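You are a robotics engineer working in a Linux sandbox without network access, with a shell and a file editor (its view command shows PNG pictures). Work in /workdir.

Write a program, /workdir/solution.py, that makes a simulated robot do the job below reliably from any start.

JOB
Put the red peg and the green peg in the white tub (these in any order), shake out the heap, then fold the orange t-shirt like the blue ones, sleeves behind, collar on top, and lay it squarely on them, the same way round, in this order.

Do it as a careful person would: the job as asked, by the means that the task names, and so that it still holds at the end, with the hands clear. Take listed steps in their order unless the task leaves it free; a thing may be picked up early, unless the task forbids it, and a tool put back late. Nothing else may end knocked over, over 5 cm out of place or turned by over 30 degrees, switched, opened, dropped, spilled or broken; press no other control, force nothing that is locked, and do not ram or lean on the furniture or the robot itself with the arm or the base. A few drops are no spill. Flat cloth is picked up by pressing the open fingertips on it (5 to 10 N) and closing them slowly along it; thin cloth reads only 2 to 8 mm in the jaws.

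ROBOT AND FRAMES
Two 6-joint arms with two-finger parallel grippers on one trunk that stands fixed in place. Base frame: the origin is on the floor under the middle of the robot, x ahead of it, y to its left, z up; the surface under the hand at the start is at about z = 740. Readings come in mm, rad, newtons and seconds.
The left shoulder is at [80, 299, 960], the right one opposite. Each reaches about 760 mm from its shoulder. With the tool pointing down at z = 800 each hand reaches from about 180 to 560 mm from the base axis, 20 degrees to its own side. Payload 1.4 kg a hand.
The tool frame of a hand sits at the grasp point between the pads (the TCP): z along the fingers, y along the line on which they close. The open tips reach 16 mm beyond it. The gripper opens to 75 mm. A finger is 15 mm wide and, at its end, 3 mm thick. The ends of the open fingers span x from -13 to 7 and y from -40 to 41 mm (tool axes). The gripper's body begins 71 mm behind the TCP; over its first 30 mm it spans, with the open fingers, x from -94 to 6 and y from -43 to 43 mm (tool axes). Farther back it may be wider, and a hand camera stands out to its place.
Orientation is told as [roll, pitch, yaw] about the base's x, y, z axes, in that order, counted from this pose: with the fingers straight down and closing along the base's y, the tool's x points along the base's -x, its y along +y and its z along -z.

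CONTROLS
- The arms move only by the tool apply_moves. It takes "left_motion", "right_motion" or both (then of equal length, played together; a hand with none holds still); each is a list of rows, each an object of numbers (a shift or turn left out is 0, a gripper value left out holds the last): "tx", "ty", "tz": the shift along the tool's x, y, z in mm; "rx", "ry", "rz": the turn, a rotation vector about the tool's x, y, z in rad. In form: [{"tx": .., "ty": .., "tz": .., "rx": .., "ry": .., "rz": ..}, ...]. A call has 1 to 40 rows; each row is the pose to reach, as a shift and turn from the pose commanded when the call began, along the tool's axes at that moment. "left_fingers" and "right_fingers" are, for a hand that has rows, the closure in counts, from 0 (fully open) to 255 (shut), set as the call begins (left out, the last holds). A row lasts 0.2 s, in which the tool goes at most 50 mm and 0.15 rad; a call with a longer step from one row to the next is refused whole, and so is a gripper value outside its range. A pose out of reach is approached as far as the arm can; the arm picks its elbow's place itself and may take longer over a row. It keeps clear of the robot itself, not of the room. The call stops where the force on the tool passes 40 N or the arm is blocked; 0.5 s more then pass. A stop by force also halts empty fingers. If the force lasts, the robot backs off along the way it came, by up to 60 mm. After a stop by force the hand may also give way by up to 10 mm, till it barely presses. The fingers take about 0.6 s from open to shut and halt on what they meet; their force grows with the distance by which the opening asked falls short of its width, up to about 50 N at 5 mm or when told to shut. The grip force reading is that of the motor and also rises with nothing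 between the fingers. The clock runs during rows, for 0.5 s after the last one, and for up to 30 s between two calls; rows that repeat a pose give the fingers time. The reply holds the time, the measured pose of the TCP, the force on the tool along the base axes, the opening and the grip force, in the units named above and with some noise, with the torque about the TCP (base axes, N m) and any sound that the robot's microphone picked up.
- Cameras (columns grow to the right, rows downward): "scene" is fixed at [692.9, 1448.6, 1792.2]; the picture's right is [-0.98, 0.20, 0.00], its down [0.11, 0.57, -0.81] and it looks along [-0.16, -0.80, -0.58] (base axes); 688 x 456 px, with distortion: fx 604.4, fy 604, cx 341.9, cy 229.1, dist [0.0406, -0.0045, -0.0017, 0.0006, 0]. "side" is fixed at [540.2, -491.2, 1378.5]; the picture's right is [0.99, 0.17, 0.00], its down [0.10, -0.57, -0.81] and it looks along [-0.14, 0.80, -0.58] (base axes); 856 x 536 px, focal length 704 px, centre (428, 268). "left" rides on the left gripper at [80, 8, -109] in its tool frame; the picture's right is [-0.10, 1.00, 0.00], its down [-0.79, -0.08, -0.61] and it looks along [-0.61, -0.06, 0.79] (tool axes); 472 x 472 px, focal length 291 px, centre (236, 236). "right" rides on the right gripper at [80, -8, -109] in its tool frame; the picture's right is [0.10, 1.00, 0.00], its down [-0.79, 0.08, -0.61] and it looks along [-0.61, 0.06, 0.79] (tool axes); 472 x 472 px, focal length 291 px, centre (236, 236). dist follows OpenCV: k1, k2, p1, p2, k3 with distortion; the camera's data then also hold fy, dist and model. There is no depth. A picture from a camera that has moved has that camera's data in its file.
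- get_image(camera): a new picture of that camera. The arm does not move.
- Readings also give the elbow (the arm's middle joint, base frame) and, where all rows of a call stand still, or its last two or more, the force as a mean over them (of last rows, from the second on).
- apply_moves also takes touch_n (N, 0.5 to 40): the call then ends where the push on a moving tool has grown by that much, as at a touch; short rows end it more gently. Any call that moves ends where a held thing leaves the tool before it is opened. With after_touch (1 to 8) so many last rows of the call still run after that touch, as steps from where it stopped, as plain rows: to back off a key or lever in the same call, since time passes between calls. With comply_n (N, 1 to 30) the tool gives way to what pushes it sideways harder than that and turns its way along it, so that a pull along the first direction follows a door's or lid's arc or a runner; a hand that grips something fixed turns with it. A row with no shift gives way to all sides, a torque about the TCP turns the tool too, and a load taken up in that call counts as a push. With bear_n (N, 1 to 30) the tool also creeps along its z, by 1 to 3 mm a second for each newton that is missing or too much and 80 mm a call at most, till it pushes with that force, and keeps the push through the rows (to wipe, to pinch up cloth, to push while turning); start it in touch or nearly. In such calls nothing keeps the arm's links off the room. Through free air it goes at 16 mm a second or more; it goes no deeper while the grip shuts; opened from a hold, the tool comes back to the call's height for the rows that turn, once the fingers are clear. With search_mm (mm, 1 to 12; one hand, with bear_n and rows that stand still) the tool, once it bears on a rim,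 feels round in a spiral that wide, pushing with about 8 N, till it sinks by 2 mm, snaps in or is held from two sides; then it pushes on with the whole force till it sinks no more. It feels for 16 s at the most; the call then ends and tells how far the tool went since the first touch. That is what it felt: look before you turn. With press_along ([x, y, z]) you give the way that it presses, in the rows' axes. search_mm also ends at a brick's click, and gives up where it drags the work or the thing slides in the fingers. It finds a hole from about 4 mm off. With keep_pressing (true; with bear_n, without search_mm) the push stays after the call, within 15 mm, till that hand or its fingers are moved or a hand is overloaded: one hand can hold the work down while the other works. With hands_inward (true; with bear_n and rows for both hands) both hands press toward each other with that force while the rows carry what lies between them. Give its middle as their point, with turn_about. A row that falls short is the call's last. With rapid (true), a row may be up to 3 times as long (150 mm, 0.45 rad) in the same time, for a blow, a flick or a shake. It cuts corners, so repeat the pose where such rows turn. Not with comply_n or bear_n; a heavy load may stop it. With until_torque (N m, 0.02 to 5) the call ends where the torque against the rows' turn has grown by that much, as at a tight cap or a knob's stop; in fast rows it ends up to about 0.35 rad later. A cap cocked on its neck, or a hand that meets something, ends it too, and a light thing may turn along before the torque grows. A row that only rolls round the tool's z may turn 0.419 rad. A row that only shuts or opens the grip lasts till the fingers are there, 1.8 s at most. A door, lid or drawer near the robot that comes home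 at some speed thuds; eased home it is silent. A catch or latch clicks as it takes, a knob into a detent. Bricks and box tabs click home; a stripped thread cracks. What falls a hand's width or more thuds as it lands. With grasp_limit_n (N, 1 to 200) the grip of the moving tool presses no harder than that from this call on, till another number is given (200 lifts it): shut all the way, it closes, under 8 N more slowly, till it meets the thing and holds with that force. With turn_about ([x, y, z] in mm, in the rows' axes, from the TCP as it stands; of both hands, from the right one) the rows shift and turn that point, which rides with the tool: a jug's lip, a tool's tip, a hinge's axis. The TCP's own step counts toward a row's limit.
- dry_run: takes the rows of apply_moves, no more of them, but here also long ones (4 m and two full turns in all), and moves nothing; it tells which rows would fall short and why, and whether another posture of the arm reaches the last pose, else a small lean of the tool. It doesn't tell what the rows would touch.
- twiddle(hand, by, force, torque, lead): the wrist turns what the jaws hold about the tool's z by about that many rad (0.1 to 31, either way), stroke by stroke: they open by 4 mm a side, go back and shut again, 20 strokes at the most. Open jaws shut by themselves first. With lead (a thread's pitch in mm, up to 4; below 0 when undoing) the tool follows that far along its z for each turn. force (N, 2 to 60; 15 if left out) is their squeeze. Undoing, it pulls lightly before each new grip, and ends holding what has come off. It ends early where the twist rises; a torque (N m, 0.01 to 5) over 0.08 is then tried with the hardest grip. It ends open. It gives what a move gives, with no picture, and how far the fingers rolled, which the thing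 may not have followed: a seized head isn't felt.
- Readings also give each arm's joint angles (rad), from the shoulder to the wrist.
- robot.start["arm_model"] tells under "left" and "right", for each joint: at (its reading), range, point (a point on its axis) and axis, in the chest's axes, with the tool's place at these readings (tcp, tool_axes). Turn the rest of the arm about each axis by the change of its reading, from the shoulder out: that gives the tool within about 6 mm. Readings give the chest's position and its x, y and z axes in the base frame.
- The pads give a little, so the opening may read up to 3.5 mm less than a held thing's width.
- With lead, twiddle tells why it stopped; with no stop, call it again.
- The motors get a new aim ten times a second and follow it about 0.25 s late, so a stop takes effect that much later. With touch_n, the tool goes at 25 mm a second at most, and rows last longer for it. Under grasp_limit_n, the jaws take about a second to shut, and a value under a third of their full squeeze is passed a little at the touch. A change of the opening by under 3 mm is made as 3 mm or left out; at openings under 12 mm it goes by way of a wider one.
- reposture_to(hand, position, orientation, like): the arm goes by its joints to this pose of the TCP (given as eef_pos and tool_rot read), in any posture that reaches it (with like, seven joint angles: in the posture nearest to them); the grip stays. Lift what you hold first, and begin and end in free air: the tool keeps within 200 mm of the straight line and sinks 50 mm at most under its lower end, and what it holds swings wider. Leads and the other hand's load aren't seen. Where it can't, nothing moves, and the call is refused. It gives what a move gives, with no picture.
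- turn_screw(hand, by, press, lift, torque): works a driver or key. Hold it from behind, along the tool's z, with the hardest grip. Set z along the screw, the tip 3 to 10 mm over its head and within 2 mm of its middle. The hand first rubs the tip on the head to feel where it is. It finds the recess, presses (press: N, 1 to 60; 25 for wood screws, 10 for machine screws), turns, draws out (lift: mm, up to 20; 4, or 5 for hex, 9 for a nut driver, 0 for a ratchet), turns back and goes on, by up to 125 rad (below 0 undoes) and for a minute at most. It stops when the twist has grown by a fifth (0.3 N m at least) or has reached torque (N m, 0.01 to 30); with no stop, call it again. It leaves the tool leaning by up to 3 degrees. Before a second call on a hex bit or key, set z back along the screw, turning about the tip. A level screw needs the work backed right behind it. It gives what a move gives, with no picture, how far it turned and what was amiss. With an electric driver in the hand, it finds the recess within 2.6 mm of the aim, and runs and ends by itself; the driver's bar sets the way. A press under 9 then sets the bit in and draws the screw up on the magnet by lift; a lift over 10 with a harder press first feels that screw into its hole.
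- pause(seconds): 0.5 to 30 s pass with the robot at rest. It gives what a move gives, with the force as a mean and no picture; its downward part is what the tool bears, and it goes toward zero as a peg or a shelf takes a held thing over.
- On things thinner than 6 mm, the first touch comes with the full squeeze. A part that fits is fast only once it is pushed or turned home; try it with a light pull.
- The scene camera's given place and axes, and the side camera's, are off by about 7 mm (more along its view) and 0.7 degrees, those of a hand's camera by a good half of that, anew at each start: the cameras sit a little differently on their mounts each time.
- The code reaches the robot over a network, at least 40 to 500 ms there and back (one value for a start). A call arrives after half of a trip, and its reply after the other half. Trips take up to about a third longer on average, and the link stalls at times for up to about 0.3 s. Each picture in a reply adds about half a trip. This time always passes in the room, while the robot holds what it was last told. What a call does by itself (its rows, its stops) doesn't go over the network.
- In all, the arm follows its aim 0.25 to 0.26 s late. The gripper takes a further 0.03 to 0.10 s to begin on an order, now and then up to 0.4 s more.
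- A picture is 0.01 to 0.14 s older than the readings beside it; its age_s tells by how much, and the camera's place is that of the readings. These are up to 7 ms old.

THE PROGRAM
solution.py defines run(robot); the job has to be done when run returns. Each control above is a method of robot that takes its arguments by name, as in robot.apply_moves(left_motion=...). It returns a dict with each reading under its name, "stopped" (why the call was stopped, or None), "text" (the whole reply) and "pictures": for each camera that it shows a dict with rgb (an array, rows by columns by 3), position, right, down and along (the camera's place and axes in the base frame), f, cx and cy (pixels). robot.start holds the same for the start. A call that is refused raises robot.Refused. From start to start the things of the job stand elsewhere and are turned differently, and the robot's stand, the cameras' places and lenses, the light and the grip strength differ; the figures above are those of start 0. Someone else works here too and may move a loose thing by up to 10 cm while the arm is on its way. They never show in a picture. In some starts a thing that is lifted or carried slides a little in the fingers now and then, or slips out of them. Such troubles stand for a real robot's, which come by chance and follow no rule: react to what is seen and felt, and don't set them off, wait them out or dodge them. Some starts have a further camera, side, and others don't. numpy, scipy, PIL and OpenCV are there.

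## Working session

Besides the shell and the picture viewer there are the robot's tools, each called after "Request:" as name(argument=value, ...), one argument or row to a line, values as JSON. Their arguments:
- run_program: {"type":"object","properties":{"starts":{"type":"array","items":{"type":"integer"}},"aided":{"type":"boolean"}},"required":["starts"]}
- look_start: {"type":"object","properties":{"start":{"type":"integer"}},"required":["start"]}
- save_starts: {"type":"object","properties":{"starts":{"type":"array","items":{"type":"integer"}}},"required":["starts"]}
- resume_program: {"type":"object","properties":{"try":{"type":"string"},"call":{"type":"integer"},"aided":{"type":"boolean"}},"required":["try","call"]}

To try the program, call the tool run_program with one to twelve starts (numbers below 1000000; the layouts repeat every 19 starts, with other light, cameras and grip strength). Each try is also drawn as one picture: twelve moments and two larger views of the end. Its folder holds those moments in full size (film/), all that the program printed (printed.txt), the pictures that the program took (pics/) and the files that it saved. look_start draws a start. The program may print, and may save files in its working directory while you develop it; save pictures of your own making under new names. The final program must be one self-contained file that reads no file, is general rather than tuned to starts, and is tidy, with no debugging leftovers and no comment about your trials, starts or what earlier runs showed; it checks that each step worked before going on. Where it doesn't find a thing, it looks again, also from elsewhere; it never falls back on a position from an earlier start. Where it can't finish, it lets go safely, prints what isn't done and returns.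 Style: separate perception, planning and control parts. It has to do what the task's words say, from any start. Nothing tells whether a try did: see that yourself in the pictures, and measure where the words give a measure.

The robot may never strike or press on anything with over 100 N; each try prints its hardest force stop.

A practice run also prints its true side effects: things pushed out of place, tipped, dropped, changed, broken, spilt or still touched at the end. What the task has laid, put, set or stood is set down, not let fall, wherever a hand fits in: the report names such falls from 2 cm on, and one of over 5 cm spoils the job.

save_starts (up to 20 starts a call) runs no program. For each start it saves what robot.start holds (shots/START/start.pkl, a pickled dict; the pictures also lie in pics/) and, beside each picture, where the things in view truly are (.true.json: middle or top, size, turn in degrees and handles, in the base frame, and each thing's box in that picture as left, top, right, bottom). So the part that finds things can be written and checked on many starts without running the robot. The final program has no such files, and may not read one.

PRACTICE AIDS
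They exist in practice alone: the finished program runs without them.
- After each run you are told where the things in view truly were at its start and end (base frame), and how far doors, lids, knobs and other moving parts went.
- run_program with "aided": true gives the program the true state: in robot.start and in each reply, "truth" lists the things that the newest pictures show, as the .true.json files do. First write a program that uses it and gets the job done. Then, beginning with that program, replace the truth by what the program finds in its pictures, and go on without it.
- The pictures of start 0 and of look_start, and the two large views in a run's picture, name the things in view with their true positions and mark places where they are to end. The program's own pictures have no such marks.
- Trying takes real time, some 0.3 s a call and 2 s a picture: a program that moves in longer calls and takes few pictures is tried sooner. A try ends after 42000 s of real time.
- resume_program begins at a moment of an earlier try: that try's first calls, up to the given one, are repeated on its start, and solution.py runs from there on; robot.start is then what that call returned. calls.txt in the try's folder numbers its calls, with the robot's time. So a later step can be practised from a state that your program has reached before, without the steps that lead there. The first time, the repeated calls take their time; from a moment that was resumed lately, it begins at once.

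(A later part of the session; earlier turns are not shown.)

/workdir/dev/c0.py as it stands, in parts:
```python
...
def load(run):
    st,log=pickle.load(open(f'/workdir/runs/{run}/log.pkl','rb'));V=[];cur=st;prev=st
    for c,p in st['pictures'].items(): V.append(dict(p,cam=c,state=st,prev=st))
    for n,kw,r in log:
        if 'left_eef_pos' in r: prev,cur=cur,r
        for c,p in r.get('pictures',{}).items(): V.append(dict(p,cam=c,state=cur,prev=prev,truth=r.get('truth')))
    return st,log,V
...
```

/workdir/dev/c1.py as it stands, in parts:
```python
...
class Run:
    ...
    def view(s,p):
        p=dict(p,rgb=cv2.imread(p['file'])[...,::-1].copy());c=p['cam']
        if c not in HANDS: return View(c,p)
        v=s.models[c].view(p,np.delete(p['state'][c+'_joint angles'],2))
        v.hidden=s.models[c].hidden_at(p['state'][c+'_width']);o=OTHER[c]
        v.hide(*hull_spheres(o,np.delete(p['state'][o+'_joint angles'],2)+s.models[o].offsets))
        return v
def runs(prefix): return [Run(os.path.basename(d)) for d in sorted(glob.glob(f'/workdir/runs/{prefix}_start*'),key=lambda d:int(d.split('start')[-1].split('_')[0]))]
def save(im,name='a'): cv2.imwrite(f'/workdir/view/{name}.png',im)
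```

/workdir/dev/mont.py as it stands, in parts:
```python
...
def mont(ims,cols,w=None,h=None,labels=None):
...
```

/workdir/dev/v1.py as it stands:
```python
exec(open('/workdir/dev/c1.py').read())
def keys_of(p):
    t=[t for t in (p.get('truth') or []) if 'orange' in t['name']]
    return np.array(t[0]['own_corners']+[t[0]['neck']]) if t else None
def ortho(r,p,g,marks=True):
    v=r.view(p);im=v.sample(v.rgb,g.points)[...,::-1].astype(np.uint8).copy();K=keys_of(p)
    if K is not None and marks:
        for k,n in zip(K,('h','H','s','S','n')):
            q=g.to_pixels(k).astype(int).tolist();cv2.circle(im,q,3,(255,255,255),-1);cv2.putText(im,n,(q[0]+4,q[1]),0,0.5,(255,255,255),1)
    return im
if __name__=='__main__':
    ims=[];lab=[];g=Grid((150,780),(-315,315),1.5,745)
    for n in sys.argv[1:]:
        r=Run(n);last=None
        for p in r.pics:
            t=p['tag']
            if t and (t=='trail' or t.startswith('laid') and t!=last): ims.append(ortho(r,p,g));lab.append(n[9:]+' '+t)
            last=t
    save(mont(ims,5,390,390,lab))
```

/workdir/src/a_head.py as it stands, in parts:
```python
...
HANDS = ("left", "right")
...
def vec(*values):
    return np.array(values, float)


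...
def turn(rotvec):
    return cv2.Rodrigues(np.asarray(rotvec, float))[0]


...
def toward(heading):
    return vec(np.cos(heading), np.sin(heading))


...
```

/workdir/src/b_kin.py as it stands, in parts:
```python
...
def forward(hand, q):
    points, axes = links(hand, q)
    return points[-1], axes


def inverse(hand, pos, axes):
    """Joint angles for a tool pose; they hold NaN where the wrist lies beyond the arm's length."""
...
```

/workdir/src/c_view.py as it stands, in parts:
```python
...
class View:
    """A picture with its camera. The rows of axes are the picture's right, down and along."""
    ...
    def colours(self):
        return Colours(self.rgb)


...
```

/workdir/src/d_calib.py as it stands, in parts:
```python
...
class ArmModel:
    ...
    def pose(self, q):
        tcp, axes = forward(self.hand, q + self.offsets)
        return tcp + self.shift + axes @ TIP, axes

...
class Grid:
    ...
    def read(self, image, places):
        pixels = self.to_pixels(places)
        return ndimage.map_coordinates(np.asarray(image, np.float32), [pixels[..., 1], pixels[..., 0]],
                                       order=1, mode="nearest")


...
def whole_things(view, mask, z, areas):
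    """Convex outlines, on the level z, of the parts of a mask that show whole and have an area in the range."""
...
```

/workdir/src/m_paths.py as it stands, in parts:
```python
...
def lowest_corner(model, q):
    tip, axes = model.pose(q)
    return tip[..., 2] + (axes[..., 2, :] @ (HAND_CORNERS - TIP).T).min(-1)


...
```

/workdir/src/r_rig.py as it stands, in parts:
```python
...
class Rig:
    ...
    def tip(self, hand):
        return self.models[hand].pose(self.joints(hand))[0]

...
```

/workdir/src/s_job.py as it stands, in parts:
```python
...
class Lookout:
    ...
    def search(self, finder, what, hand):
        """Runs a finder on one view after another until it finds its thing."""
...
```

```bash
cd /workdir; python3 dev/v1.py 007_start4 007_start8 007_start10 007_start6; for n in 4 8 10; do cat runs/007_start$n/notes.txt | cut -c1-220; echo; done; cat dev/fake.py dev/t17.py dev/mont.py dev/ed.py dev/build.sh
```

```text
[41 47s 1m] red in
[60 75s 1m] green in
[65 83s 3m] pinch [748.02] ('right', [5.3, 0.7, 4.0], 5.0, 8.7)
[68 87s 5m] hang ('right', 4.5, [473, 325, 17, 420, 195]) span 269
[70 91s 6m] trail ('right', 4.5, [404, 262, 12, 327, 129]) span 622
[70 91s 6m] length 409
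[72 96s 9m] pinch [743.26] ('left', [-2.2, -7.1, 0.3], 7.6, 8.5)
[77 104s 13m] hang ('left', 3.9, [76, 285, 427, 204, 311]) span 263
[79 108s 14m] trail ('left', 3.4, [66, 203, 398, 114, 280]) span 619
[79 108s 14m] length 396
[81 114s 17m] pinch [743.03] ('right', [1.9, 5.0, 0.9], 2.5, 9.0)
[83 118s 18m] spread ('left', 3.4, [71, 285, 410, 192, 313]) ('right', 2.5, [460, 331, 13, 433, 210]) span 410
[83 118s 18m] asked 416 [-1.8  1.5 -5.3] [-1.3  1.1 -2.2]
[88 126s 20m] laid diagonal 762 [0.54]
[88 126s 20m] chosen [268.  72. 388.  88. 171.] [446. 314.   5. 442. 236.]
[90 133s 21m] pinch [740.72 745.02] ('left', [-10.1, -0.8, -1.1], 3.6, 8.6) ('right', [11.7, 7.5, 3.1], 2.8, 11.3)
[92 138s 23m] spread ('left', 3.4, [332, 443, 395, 89, 171]) ('right', 2.8, [474, 326, 26, 408, 238]) span 392
[92 138s 23m] asked 510 [  4.7 -12.    8.1] [1.5 8.8 2.3]
[97 146s 25m] laid sleeves 1066 [0.73]
[99 151s 26m] pinch [741.38 743.92] ('left', [-10.1, -2.8, -1.4], 6.2, 10.5) ('right', [-4.5, 8.0, 1.6], 3.9, 8.7)
[101 155s 27m] spread ('left', 3.6, [13, 252, 420, 327, 394]) ('right', 3.9, [255, 5, 321, 425, 401]) span 256
[101 155s 27m] asked 320 [ 0.1 -3.8 -3.3] [5.  6.  7.9]
[106 163s 29m] laid hem 928 [0.63]
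[114 174s 29m] end

[41 47s 1m] red in
[59 74s 2m] green in
[64 81s 3m] pinch [742.2] ('right', [6.1, 7.6, -0.7], 4.5, 8.5)
[67 86s 5m] hang ('right', 4.2, [452, 293, 17, 453, 245]) span 256
[69 89s 6m] trail ('right', 4.1, [331, 154, 14, 384, 164]) span 613
[69 89s 6m] length 394
[71 94s 9m] pinch [744.39] ('left', [-0.2, -9.1, 1.7], 3.4, 10.4)
[76 103s 13m] hang ('left', 3.2, [343, 488, 444, 15, 219]) span 254
[78 106s 14m] trail ('left', 3.1, [214, 441, 435, 13, 230]) span 611
[78 106s 14m] length 446
[80 112s 16m] pinch [742.92] ('right', [0.4, 10.1, 0.9], 4.9, 10.7)
[82 115s 17m] spread ('left', 3.1, [345, 466, 454, 16, 249]) ('right', 4.8, [214, 15, 25, 450, 221]) span 453
[82 115s 17m] asked 466 [-3.2 -1.3 -4.4] [4.2 3.5 6.6]
[87 124s 20m] laid diagonal 552 [0.39]
[87 124s 20m] chosen [  7. 284. 275. 330. 105.] [346. 476. 455.  14. 260.]
[89 129s 21m] pinch [744.66 741.05] ('left', [5.9, -6.8, 3.2], 2.7, 10.1) ('right', [-11.0, -1.2, -1.9], 2.7, 9.4)
[91 134s 22m] spread ('left', 2.7, [386, 500, 411, 19, 201]) ('right', 2.7, [7, 279, 466, 388, 325]) span 392
[91 134s 22m] asked 510 [ -4.3  -7.3 -10.7] [ 2.  10.   4.8]
[96 143s 25m] laid sleeves 1149 [0.77]
[97 148s 25m] STOP stopped in row 23 (right hand): the force on the tool passed its limit at 88 N (the readings are from after the stop); the commanded pose is now the measured one
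[97 148s 25m] Traceback (most recent call last):
  File "solution.py", line 1132, in run
    try: e.go()
         ~~~~^^
  File "solution.py", line 1125, in go
    K=s.truth(); s.both(c,K[0],K[1]); c=s.spread(300,450,'hem')
                 ~~~~~~^^^^^^^^^^^^^
  File "solution.py", line 1104, in both
    s.pinch({'left':c.tip_at(near(a)),'right':c.tip_at(near(b))},across)
    ~~~~~~~^^^^^^^^^^^^^^^^^^^^^^^^^^^^^^^^^^^^^^^^^^^^^^^^^^^^^^^^^^^^^
  File "solution.py", line 1065, in pinch
    rig.play(rig.path().travel(steps).through(part_of(steps,1),STEADY).press(spots,6,1),{h:70 if across else 56 for h in spots})
    ~~~~~~~~^^^^^^^^^^^^^^^^^^^^^^^^^^^^^^^^^^^^^^^^^^^^^^^^^^^^^^^^^^^^^^^^^^^^^^^^^^^^^^^^^^^^^^^^^^^^^^^^^^^^^^^^^^^^^^^^^^^^
  File "solution.py", line 849, in play
    raise Trouble(stopped or "a move fell short")
<run_path>.Trouble: stopped in row 23 (right hand): the force on the tool passed its limit at 88 N (the readings are from after the stop); the commanded pose is now the measured one


[41 48s 1m] red in
[60 78s 2m] green in
[65 86s 3m] pinch [740.39] ('right', [7.1, 7.8, -1.6], 6.2, 7.5)
[68 91s 5m] hang ('right', 3.6, [449, 297, 28, 435, 221]) span 270
[70 95s 7m] trail ('right', 3.6, [314, 247, 38, 382, 166]) span 624
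[70 95s 7m] length 392
[72 99s 9m] pinch [743.12] ('left', [2.7, -10.7, 1.4], 7.0, 10.5)
[77 108s 13m] hang ('left', 3.6, [294, 456, 443, 10, 233]) span 239
[79 112s 14m] trail ('left', 3.6, [286, 351, 381, 6, 203]) span 603
[79 112s 14m] length 395
[81 118s 17m] pinch [744.14] ('right', [-1.7, 11.7, 2.1], 4.8, 8.7)
[83 121s 18m] spread ('left', 3.6, [304, 432, 451, 14, 241]) ('right', 3.6, [284, 46, 123, 403, 267]) span 404
[83 121s 18m] asked 415 [ 4.3 -4.2  7.3] [6.1 3.6 9.6]
[88 130s 21m] laid diagonal 609 [0.45]
[88 130s 21m] chosen [  0. 243. 203. 284.  67.] [293. 395. 445.  16. 226.]
[90 136s 22m] pinch [746.23 742.26] ('left', [3.4, -9.0, 4.1], 4.6, 9.5) ('right', [-12.7, -2.0, -0.2], 7.2, 10.8)
[92 141s 24m] spread ('left', 4.0, [341, 441, 384, 31, 282]) ('right', 3.2, [7, 280, 197, 344, 70]) span 348
[92 141s 24m] asked 510 [ -0.5 -11.2  -4.6] [-1.5 14.  -0.3]
[97 150s 27m] laid sleeves 539 [0.39]
[99 156s 28m] pinch [747.69 743.05] ('left', [-6.5, -2.2, 5.0], 3.0, 8.1) ('right', [15.0, 8.9, 1.0], 3.0, 9.3)
[101 162s 30m] spread ('left', 2.8, [225, 11, 279, 312, 184]) ('right', 3.0, [20, 216, 167, 261, 53]) span 222
[101 162s 30m] asked 320 [-1.5 -4.7 -7.5] [ 4.4 10.8  7.2]
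[106 171s 33m] laid hem 282 [0.21]
[114 181s 33m] end

import sys,os,pickle,time
os.makedirs('/tmp/f_start%s'%sys.argv[1],exist_ok=True);os.chdir('/tmp/f_start%s'%sys.argv[1])
exec(open('/workdir/dev/c1.py').read())
ref=Run('005_start0')
exec(compile(open('/workdir/solution.py').read(),'/workdir/solution.py','exec'))
class Fake:
    class Refused(Exception): pass
    def __init__(s):
        s.start=pickle.load(open(f'/workdir/shots/0/start.pkl','rb')); s.r=dict(s.start); s.q={h:np.delete(s.r[h+'_joint angles'],2) for h in HANDS}; s.t=0
        s.g=Grid((100,920),(-700,520),2,745); s.tex=np.zeros((*s.g.shape,3),np.uint8)+np.uint8((160,135,108))
        half=np.array([(0,55),(25,150),(75,250),(165,215),(140,150),(430,150)]);P=np.vstack([half,half[::-1]*(1,-1)])+(260,0)
        s.tex[s.g.fill(P)]=(200,100,62); s.truth=[dict(name='orange',own_corners=[[690,150,740],[690,-150,740],[335,250,740],[335,-250,740]],neck=[260,0,740],lies_open=1)]
    def apply_moves(s,**kw):
        for h in HANDS:
            if h+'_motion' not in kw: continue
            p,R=forward(h,s.q[h]); n=len(kw[h+'_motion']); Q=[s.q[h]]
            for row in kw[h+'_motion']:
                v=list(row.values()); q=inverse(h,p+R@v[:3],R@turn(v[3:])); assert joint_room(q)>-1e-6,q; Q.append(q)
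            assert row_load(h,np.array(Q))<=(3.05 if kw.get('rapid') else 1.02),row_load(h,np.array(Q))
            if room_gap(h,np.array(Q)).min()<0: print('ROOM',room_gap(h,np.array(Q)).min())
            s.q[h]=q; s.r[h+'_joint angles']=np.insert(q,2,0)
            if h+'_fingers' in kw: s.r[h+'_width']=max(7,75-75*kw[h+'_fingers']/255)
        s.t+=n*.2+.8; s.r['clock']=s.t
        if len(sys.argv)>2: print('move',n,[k for k in kw if 'motion' not in k],[forward(h,s.q[h])[0].round().astype(int).tolist() for h in HANDS])
        s.r['stopped']=None; return dict(s.r,pictures={})
    def reposture_to(s,**kw): return dict(s.r,pictures={})
    def get_image(s,camera):
        s.t+=.4;p=dict(s.start['pictures'][camera])
        if camera in HANDS:
            pos,ax=ArmModel(camera).camera_pose(s.q[camera]); p.update(position=pos,right=ax[0],down=ax[1],along=ax[2])
        v=View(camera,p);H,W=v.rgb.shape[:2];uv=s.g.to_pixels(v.on_level(np.dstack(np.meshgrid(np.arange(W),np.arange(H))),745)).astype(np.float32)
        p['rgb']=cv2.remap(s.tex,uv[...,0],uv[...,1],cv2.INTER_LINEAR); return dict(stopped=None,text='',pictures={camera:p},truth=s.truth)
def cal(self):
    for h in HANDS: self.rig.models[h].hidden=ref.models[h].hidden
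Lookout.calibrate=cal; PegWork.stow=lambda s,c:True
t=time.time();run(Fake());print(open('notes.txt').read()[-1500:],time.time()-t)
exec(open('/workdir/dev/c1.py').read())
M={h:ArmModel(h) for h in HANDS};S={h:OVERVIEW for h in HANDS};D=np.radians
def desc(steps,goals):
    if steps is None: return '--'
    o=''
    for h in HANDS:
        ax=M[h].pose(steps[h])[1]
        o+=h[0]+str([int(np.degrees(wrap(2*(heading_of(a[:,1])-g.jaw))/2)) for a,g in zip(ax,goals[h])]).replace(' ','')
    return o
def best(tracks):
    out=[]
    for hs in (HANDS,HANDS[::-1]):
        g=dict(zip(hs,tracks));st,c=plan(M,S,g);out.append((c,desc(st,g)))
    return '%.2f %-34s'%min(out)
for al in (0,15,30,45,60):
  for cx,cy in ((390,0),(430,0)):
    v=vec(np.sin(D(al)),-np.cos(D(al)));u=vec(np.cos(D(al)),np.sin(D(al)))
    P=lambda a,b,z:(*(vec(cx,cy)+a*u+(b-212)*v),742+z);ju,jv=heading_of(u),heading_of(v);t=time.time()
    f1=best([[Goal(P(-92,b,a-92),ju,1.2,.4),Goal(P(a-184,b,12),ju,1.2,.2)] for a,b in((232,122),(142,412))])
    f2=best([[Goal(P(a,b,0),ju,1.2),Goal(P(92,b,a-92),ju,1.2,.4),Goal(P(184-a,b,15),ju,1.2,.2)] for a,b in((232,122),(142,412))])
    f3=best([[Goal(P(a,412,0),jv,1.2),Goal(P(a,222,170),jv,1.2,.4),Goal(P(a,40,25),jv,1.2,.4)] for a in(-72,72)])
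    f4=best([[Goal(P(a,210,0),jv,1.2)] for a in(-72,72)])
    print(al,cx,f1[:30],f2,f3,f4[:20],'%.1f'%(time.time()-t))
import cv2,numpy as np,sys
def mont(ims,cols,w=None,h=None,labels=None):
    w=w or max(i.shape[1] for i in ims); h=h or max(i.shape[0] for i in ims)
    rows=(len(ims)+cols-1)//cols
    M=np.zeros((rows*h,cols*w,3),np.uint8)
    for k,i in enumerate(ims):
        s=min(w/i.shape[1],h/i.shape[0])
        j=cv2.resize(i,(int(i.shape[1]*s),int(i.shape[0]*s)),interpolation=cv2.INTER_AREA if s<1 else cv2.INTER_CUBIC)
        if labels: cv2.putText(j,str(labels[k]),(4,16),0,0.5,(0,255,255),1,cv2.LINE_AA)
        r,c=divmod(k,cols); M[r*h:r*h+j.shape[0],c*w:c*w+j.shape[1]]=j
    return M
if __name__=='__main__':
    out,cols,w,h=sys.argv[1],int(sys.argv[2]),int(sys.argv[3]),int(sys.argv[4])
    fs=sys.argv[5:]
    cv2.imwrite(out,mont([cv2.imread(f) for f in fs],cols,w,h,['/'.join(f.split('/')[-3:]).replace('/pics','').replace('.png','') for f in fs]))
def sub(f,*pairs):
    p='/workdir/'+f;s=open(p).read()
    for a,b in zip(pairs[::2],pairs[1::2]):
        assert s.count(a)==1,(f,s.count(a),a)
        s=s.replace(a,b)
    open(p,'w').write(s)
def between(f,a,b,new):
    p='/workdir/'+f;s=open(p).read();i=s.index(a);j=s.index(b,i+1) if b else len(s)
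    open(p,'w').write(s[:i]+new+s[j:])
#!/bin/sh
cd /workdir; cat src/*.py dev/tap.py "$@" > solution.py; python3 -m py_compile solution.py
```

View /workdir/view/a.png

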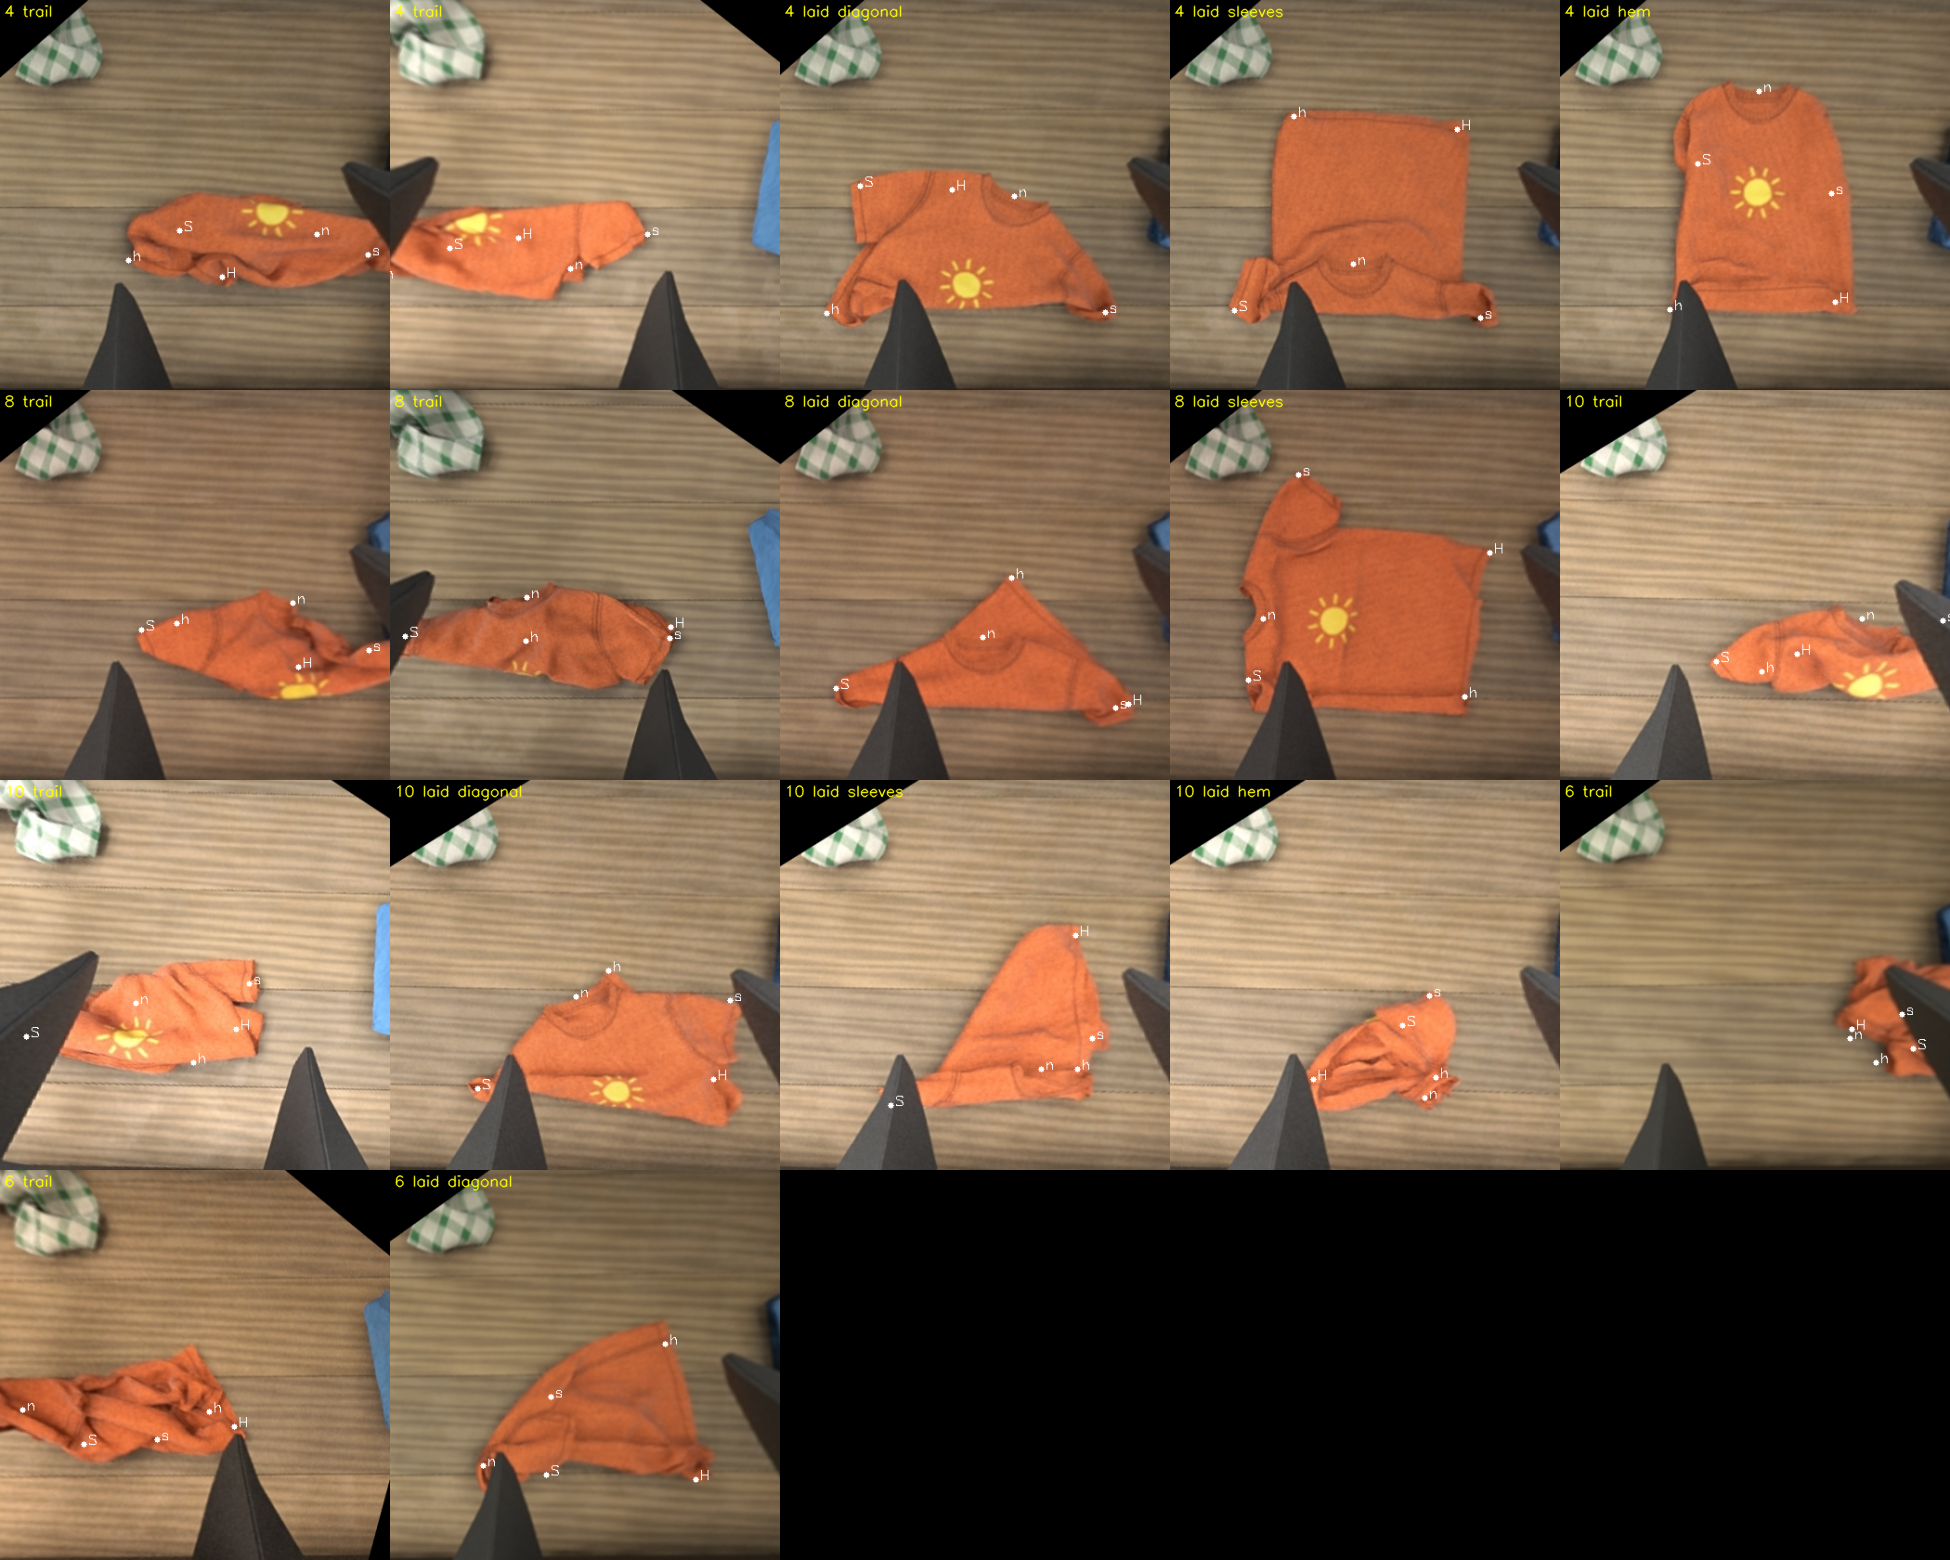

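View /workdir/start0/pics/000_side.png

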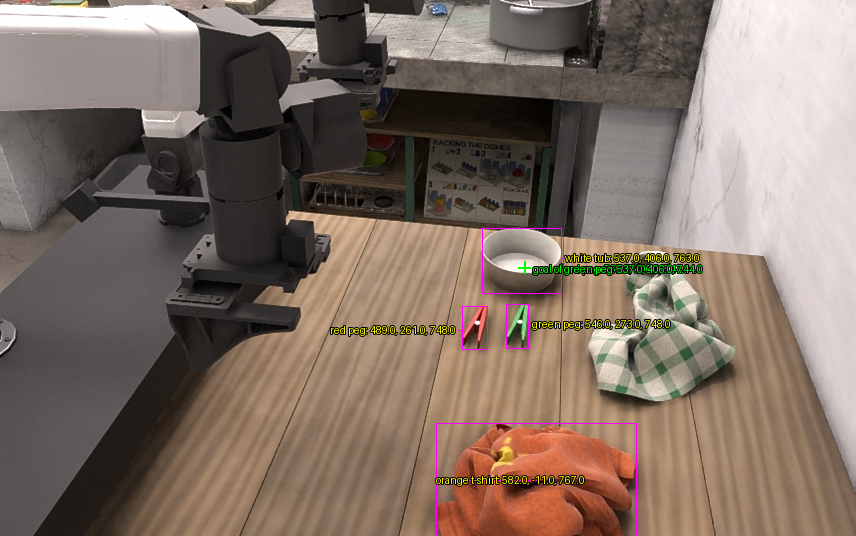

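View /workdir/start0/pics/000_scene.png

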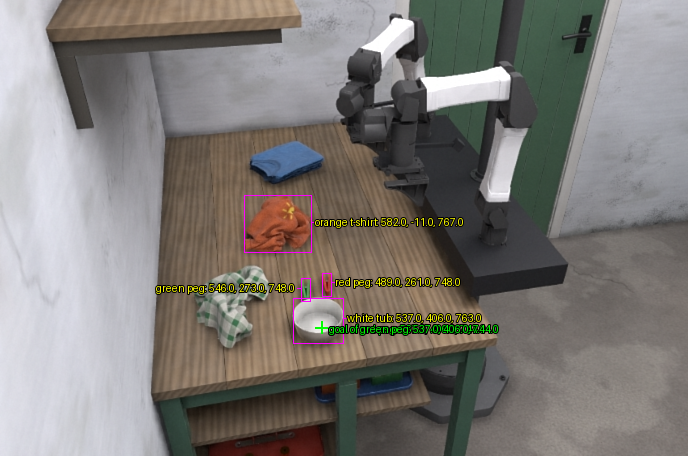

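```bash
cd /workdir; cat > dev/t18.py <<'E'
exec(open('/workdir/dev/c1.py').read())
for r in runs('007'):
    prev=None
    for k,(name,kw,res,t,cpu) in enumerate(r.calls):
        if res.get('stopped'):
            import re
            row=int(re.search(r'row (\d+)',res['stopped']).group(1)); h='left' if 'left' in res['stopped'] else 'right' if 'right' in res['stopped'] else [x for x in HANDS if x+'_motion' in kw][0]
            q=np.delete(prev[h+'_joint angles'],2); p,R=forward(h,q)
            zs=[]
            for rw in kw[h+'_motion']:
                v=list(rw.values()); qq=inverse(h,p+R@v[:3],R@turn(v[3:])); zs.append(r.models[h].pose(qq)[0][2])
            qq=np.delete(res[h+'_joint angles'],2); tip,ax=r.models[h].pose(qq)
            print(r.name,k,h,row,len(zs),res['stopped'][30:95],np.round(zs[-6:]),tip.round(),'lean',np.degrees(np.arccos(-ax[2,2])).round(), 'low',lowest_corner(r.models[h],qq).round())
        if 'left_eef_pos' in res: prev=res
E
python3 dev/t18.py; cat runs/007_start4/printed.txt | head; ls runs/007_start4; python3 -c "
import json;print(json.dumps(json.load(open('shots/0/pics/000_scene.true.json')))[:2500])"
```

```text
007_start0 80 right 12 12 : the force on the tool passed its limit at 44 N (the readings ar [885. 848. 825. 775. 729. 712.] [ 490. -135.  746.] lean 1.0 low 816.0
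007_start1 80 left 9 9 the force on the tool passed its limit at 71 N (the readings are  [954. 876. 837. 787. 740. 723.] [390.   2. 744.] lean 0.0 low 813.0
007_start2 79 left 11 11  the force on the tool passed its limit at 67 N (the readings are [921. 868. 837. 791.  nan  nan] [464. -78. 750.] lean 16.0 low 821.0
007_start3 66 right 11 11 : the force on the tool passed its limit at 42 N (the readings ar [908. 858. 829. 779. 736. 714.] [521. -73. 745.] lean 4.0 low 815.0
007_start5 64 right 12 12 : the force on the tool passed its limit at 60 N (the readings ar [898. 857. 832. 785. 739. 716.] [506. -69. 746.] lean 7.0 low 817.0
007_start6 88 right 17 17 : the force on the tool passed its limit at 53 N (the readings ar [861. 841. 825. 775. 728. 706.] [ 522. -114.  749.] lean 8.0 low 820.0
007_start7 98 right 8 8  the force on the tool passed its limit at 52 N (the readings are [980. 876. 829. 779. 732. 717.] [378. -45. 745.] lean 0.0 low 814.0
007_start8 97 right 23 23 : the force on the tool passed its limit at 88 N (the readings ar [837. 829. 823. 776. 729. 701.] [ 515. -188.  778.] lean 36.0 low 791.0
007_start9 78 left 9 9 the force on the tool passed its limit at 40 N (the readings are  [964. 879. 836. 786. 739. 718.] [449. -23. 746.] lean 1.0 low 815.0
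calls.txt
film
film.png
log2.pkl
notes.txt
pics
printed.txt
solution.py
{"time_s": 0.0, "things": [{"name": "red peg", "centre": [489.0, 261.0, 748.0], "size": [76.0, 24.0, 16.0], "yaw": -97.0, "tilt": 0, "foot_top_z": [740.0, 756.0], "box": [322, 273, 331, 296]}, {"name": "peg tub", "top": [537.0, 406.0, 744.0], "size": [76.0, 76.0], "yaw": -81.0}, {"name": "green peg", "centre": [546.0, 273.0, 748.0], "size": [76.0, 24.0, 16.0], "yaw": -96.0, "tilt": 0, "foot_top_z": [740.0, 756.0], "box": [301, 278, 310, 301]}, {"name": "orange t-shirt", "centre": [582.0, -11.0, 767.0], "corners": [[525.0, 77.0, 745.0], [501.0, -92.0, 746.0], [650.0, -71.0, 744.0], [690.0, 62.0, 742.0]], "top_z": 830.0, "own_corners": [[598.0, -42.0, 745.0], [603.0, -15.0, 741.0], [671.0, 49.0, 741.0], [486.0, -34.0, 742.0]], "lies_open": 0.22, "neck": [570.0, 34.0, 743.0], "box": [244, 195, 311, 252]}, {"name": "white tub", "centre": [537.0, 406.0, 763.0], "size": [120.0, 117.0, 45.0], "yaw": -81.0, "tilt": 0, "foot_top_z": [740.0, 785.0], "box": [293, 298, 343, 343]}]}
```

```bash
cd /workdir; grep -l -i "blue\|pile" shots/*/pics/*.true.json | head -30; cat dev/t15.py | head -40; cat dev/t16.py
```

```text
shots/10/pics/000_left.true.json
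shots/10/pics/000_right.true.json
shots/10/pics/000_scene.true.json
shots/10/pics/000_side.true.json
shots/14/pics/000_left.true.json
shots/14/pics/000_right.true.json
shots/14/pics/000_scene.true.json
shots/14/pics/000_side.true.json
shots/15/pics/000_left.true.json
shots/15/pics/000_right.true.json
shots/15/pics/000_scene.true.json
shots/15/pics/000_side.true.json
shots/16/pics/000_left.true.json
shots/16/pics/000_right.true.json
shots/16/pics/000_scene.true.json
shots/16/pics/000_side.true.json
shots/17/pics/000_left.true.json
shots/17/pics/000_right.true.json
shots/17/pics/000_scene.true.json
shots/17/pics/000_side.true.json
shots/2/pics/000_left.true.json
shots/2/pics/000_right.true.json
shots/2/pics/000_scene.true.json
shots/2/pics/000_side.true.json
shots/4/pics/000_left.true.json
shots/4/pics/000_right.true.json
shots/4/pics/000_scene.true.json
shots/4/pics/000_side.true.json
shots/8/pics/000_left.true.json
shots/8/pics/000_right.true.json
exec(open('/workdir/dev/c1.py').read())
def jac(h,q):
    p,R=forward(h,q+np.vstack([np.zeros(6),1e-5*np.eye(6)]))
    return (p[1:]-p[0])*1e5/1000, rotvec_of(R[1:]@R[0].T)*1e5
def track(r,h):
    p=None;out=[]
    for name,kw,rep,_,_ in r.calls:
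        if name=='reposture_to' and kw['hand']==h: p=np.array(kw['position']);R=Rotation.from_euler('xyz',kw['orientation']).as_matrix()@TOOL_DOWN
        if name=='apply_moves' and h+'_motion' in kw and p is not None:
            Q=[inverse(h,p,R)]
            for row in kw[h+'_motion']:
                v=list(row.values());Q.append(inverse(h,p+R@v[:3],R@turn(v[3:])))
            p,R=forward(h,Q[-1]);q=np.delete(rep[h+'_joint angles'],2);Jv,Jw=jac(h,q)
            out.append((Q[-1]-q,-(Jv@rep[h+'_force']+Jw@rep[h+'_wrist_torque']),Q[-1]-Q[-2],Q[-1]-Q[0],q,np.full(6,kw.get('rapid',False)),np.r_[forward(h,q)[0]-p,0,0,0]))
    return np.array(out)
if __name__=='__main__':
  for r in runs('005')[:5:2]+runs('006')[2:]:
    for h in HANDS:
        D=track(r,h);s=''
        K=[np.polyfit(D[:,0,j],D[:,1,j],1) for j in range(6)]
        fr=[]
        for j in range(6):
            m=np.abs(D[:,2,j])>0.003
            A=np.c_[np.sign(D[m,2,j]),np.ones(m.sum())];c=np.linalg.lstsq(A,D[m,0,j],rcond=None)[0];fr.append([*c,np.std(D[m,0,j]-A@c)])
        fr=(np.array(fr).T*1e3).round().astype(int)
        print(r.name,h,len(D),'K',np.array(K)[:,0].round(),'fric',fr[0],'bias',fr[1],'sd',fr[2])
  r=Run('005_start4')
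  for h in HANDS:
    for d in track(r,h)[-10:-2]: print(h,(d[0]*1e3).round(),d[1],d[4])
  import re
  for r in (Run('005_start2'),Run('005_start4'),Run('006_start8')):
    T=collections.Counter()
    for h,Q,aim,text in r.kept['dry'][0]:
        T[re.sub(r'[\d.]+','#',text)[:200]]+=1
    print(T, sorted(round(min(room_gap(h,Q).min(),arm_gap(aim['left'],Q).min())) for h,Q,aim,text in r.kept['dry'][0])[:5])
exec(open('/workdir/dev/c1.py').read())
import re
A=[];B=[];ims=[]
for r in (Run('005_start2'),Run('005_start4'),Run('006_start8')):
    for h,Q,aim,text in r.kept['dry'][0]:
        m=re.search(r'\(row (\d+)',text)
        if m:
            k=int(m.group(1))
            if 'other arm' in text: A.append(round(arm_gap(aim['left'],Q[k])))
            else: B.append(round(room_gap(h,Q[k])))
    P=[p for p in r.pics if p['cam']=='right'][-3:-1]
    for p in P[:1]:
        v=r.view(p);g=Grid((320,660),(-550,-210),0.7,782)
        ims+= [v.rgb[...,::-1],v.sample(v.rgb,g.points)[...,::-1].astype(np.uint8)]
print(A,B); save(mont(ims[::2]+ims[1::2],3,480,480))
```

```bash
cd /workdir; cat > dev/t19.py <<'E'
exec(open('/workdir/dev/c1.py').read())
for n in range(19):
    s=pickle.load(open(f'shots/{n}/start.pkl','rb')); v=View('scene',s['pictures']['scene'])
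    T=[t for t in json.load(open(f'shots/{n}/pics/000_scene.true.json'))['things'] if 'blue' in t['name'] or 'pile' in t['name']]
    H=whole_things(v,v.colours().blue,775,(2e4,9e4))
    o=''
    if H:
        (cx,cy),(w,h),a=cv2.minAreaRect(H[0]); a=(a+45)%90-45; c=vec(cx,cy); f=toward(np.radians(a)); l=toward(np.radians(a+90))
        o=f'{cx:.0f} {cy:.0f} {a:.0f} near {np.linalg.norm(c-95*f+70*l-(60,300)):.0f} far {np.linalg.norm(c+105*f+70*l-(60,300)):.0f}'
    print(n,o,[{k:t[k] for k in t if k!='box'} for t in T][:1])
ims=[]
for r in runs('007'):
    p=[p for p in r.pics if p['cam']=='right' and p['tag']=='heap'][0]; v=r.view(p); ims.append(v.rgb[...,::-1])
    p=[p for p in r.pics if p['cam']=='left' and p['tag']=='heap'][0]; v=r.view(p); ims.append(v.rgb[...,::-1])
r=Run('005_start2');P=[p for p in r.pics if p['cam']=='right'][-3:-1]
ims=ims[:4]+ims[14:16]+[r.view(p).rgb[...,::-1] for p in P]
save(mont(ims,4,400,400))
E
python3 dev/t19.py
```

```text
0 524 -375 25 near 740 far 775 []
1 488 -378 -25 near 684 far 860 []
2  [{'name': 'folded blue t-shirt', 'centre': [464.0, -398.0, 771.0], 'size': [189.0, 229.0, 21.0], 'yaw': -60.0, 'tilt': 0, 'foot_top_z': [761.0, 782.0]}]
3  []
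4 485 -370 -8 near 679 far 818 [{'name': 'folded blue t-shirt', 'centre': [464.0, -374.0, 771.0], 'size': [189.0, 229.0, 21.0], 'yaw': -103.0, 'tilt': 0, 'foot_top_z': [761.0, 782.0]}]
5  []
6  []
7 509 -343 -14 near 667 far 827 []
8  [{'name': 'folded blue t-shirt', 'centre': [481.0, -371.0, 771.0], 'size': [189.0, 229.0, 21.0], 'yaw': -80.0, 'tilt': 0, 'foot_top_z': [761.0, 782.0]}]
9 472 -362 5 near 676 far 775 [{'name': 'folded blue t-shirt', 'centre': [479.0, -355.0, 771.0], 'size': [189.0, 229.0, 21.0], 'yaw': -83.0, 'tilt': 0, 'foot_top_z': [761.0, 782.0]}]
10  [{'name': 'folded blue t-shirt', 'centre': [475.0, -374.0, 771.0], 'size': [189.0, 229.0, 21.0], 'yaw': -94.0, 'tilt': 0, 'foot_top_z': [761.0, 782.0]}]
11  []
12 487 -388 -8 near 696 far 833 []
13 521 -398 16 near 744 far 810 []
14 471 -338 -2 near 649 far 771 [{'name': 'folded blue t-shirt', 'centre': [477.0, -338.0, 771.0], 'size': [189.0, 229.0, 21.0], 'yaw': -91.0, 'tilt': 0, 'foot_top_z': [761.0, 782.0]}]
15  [{'name': 'folded blue t-shirt', 'centre': [462.0, -321.0, 771.0], 'size': [189.0, 229.0, 21.0], 'yaw': -105.0, 'tilt': 0, 'foot_top_z': [761.0, 782.0]}]
16 482 -318 -8 near 634 far 777 [{'name': 'folded blue t-shirt', 'centre': [464.0, -368.0, 771.0], 'size': [189.0, 229.0, 21.0], 'yaw': -96.0, 'tilt': 0, 'foot_top_z': [761.0, 782.0]}]
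17  [{'name': 'folded blue t-shirt', 'centre': [460.0, -374.0, 771.0], 'size': [189.0, 229.0, 21.0], 'yaw': -90.0, 'tilt': 0, 'foot_top_z': [761.0, 782.0]}]
18 465 -391 -21 near 683 far 849 []
```

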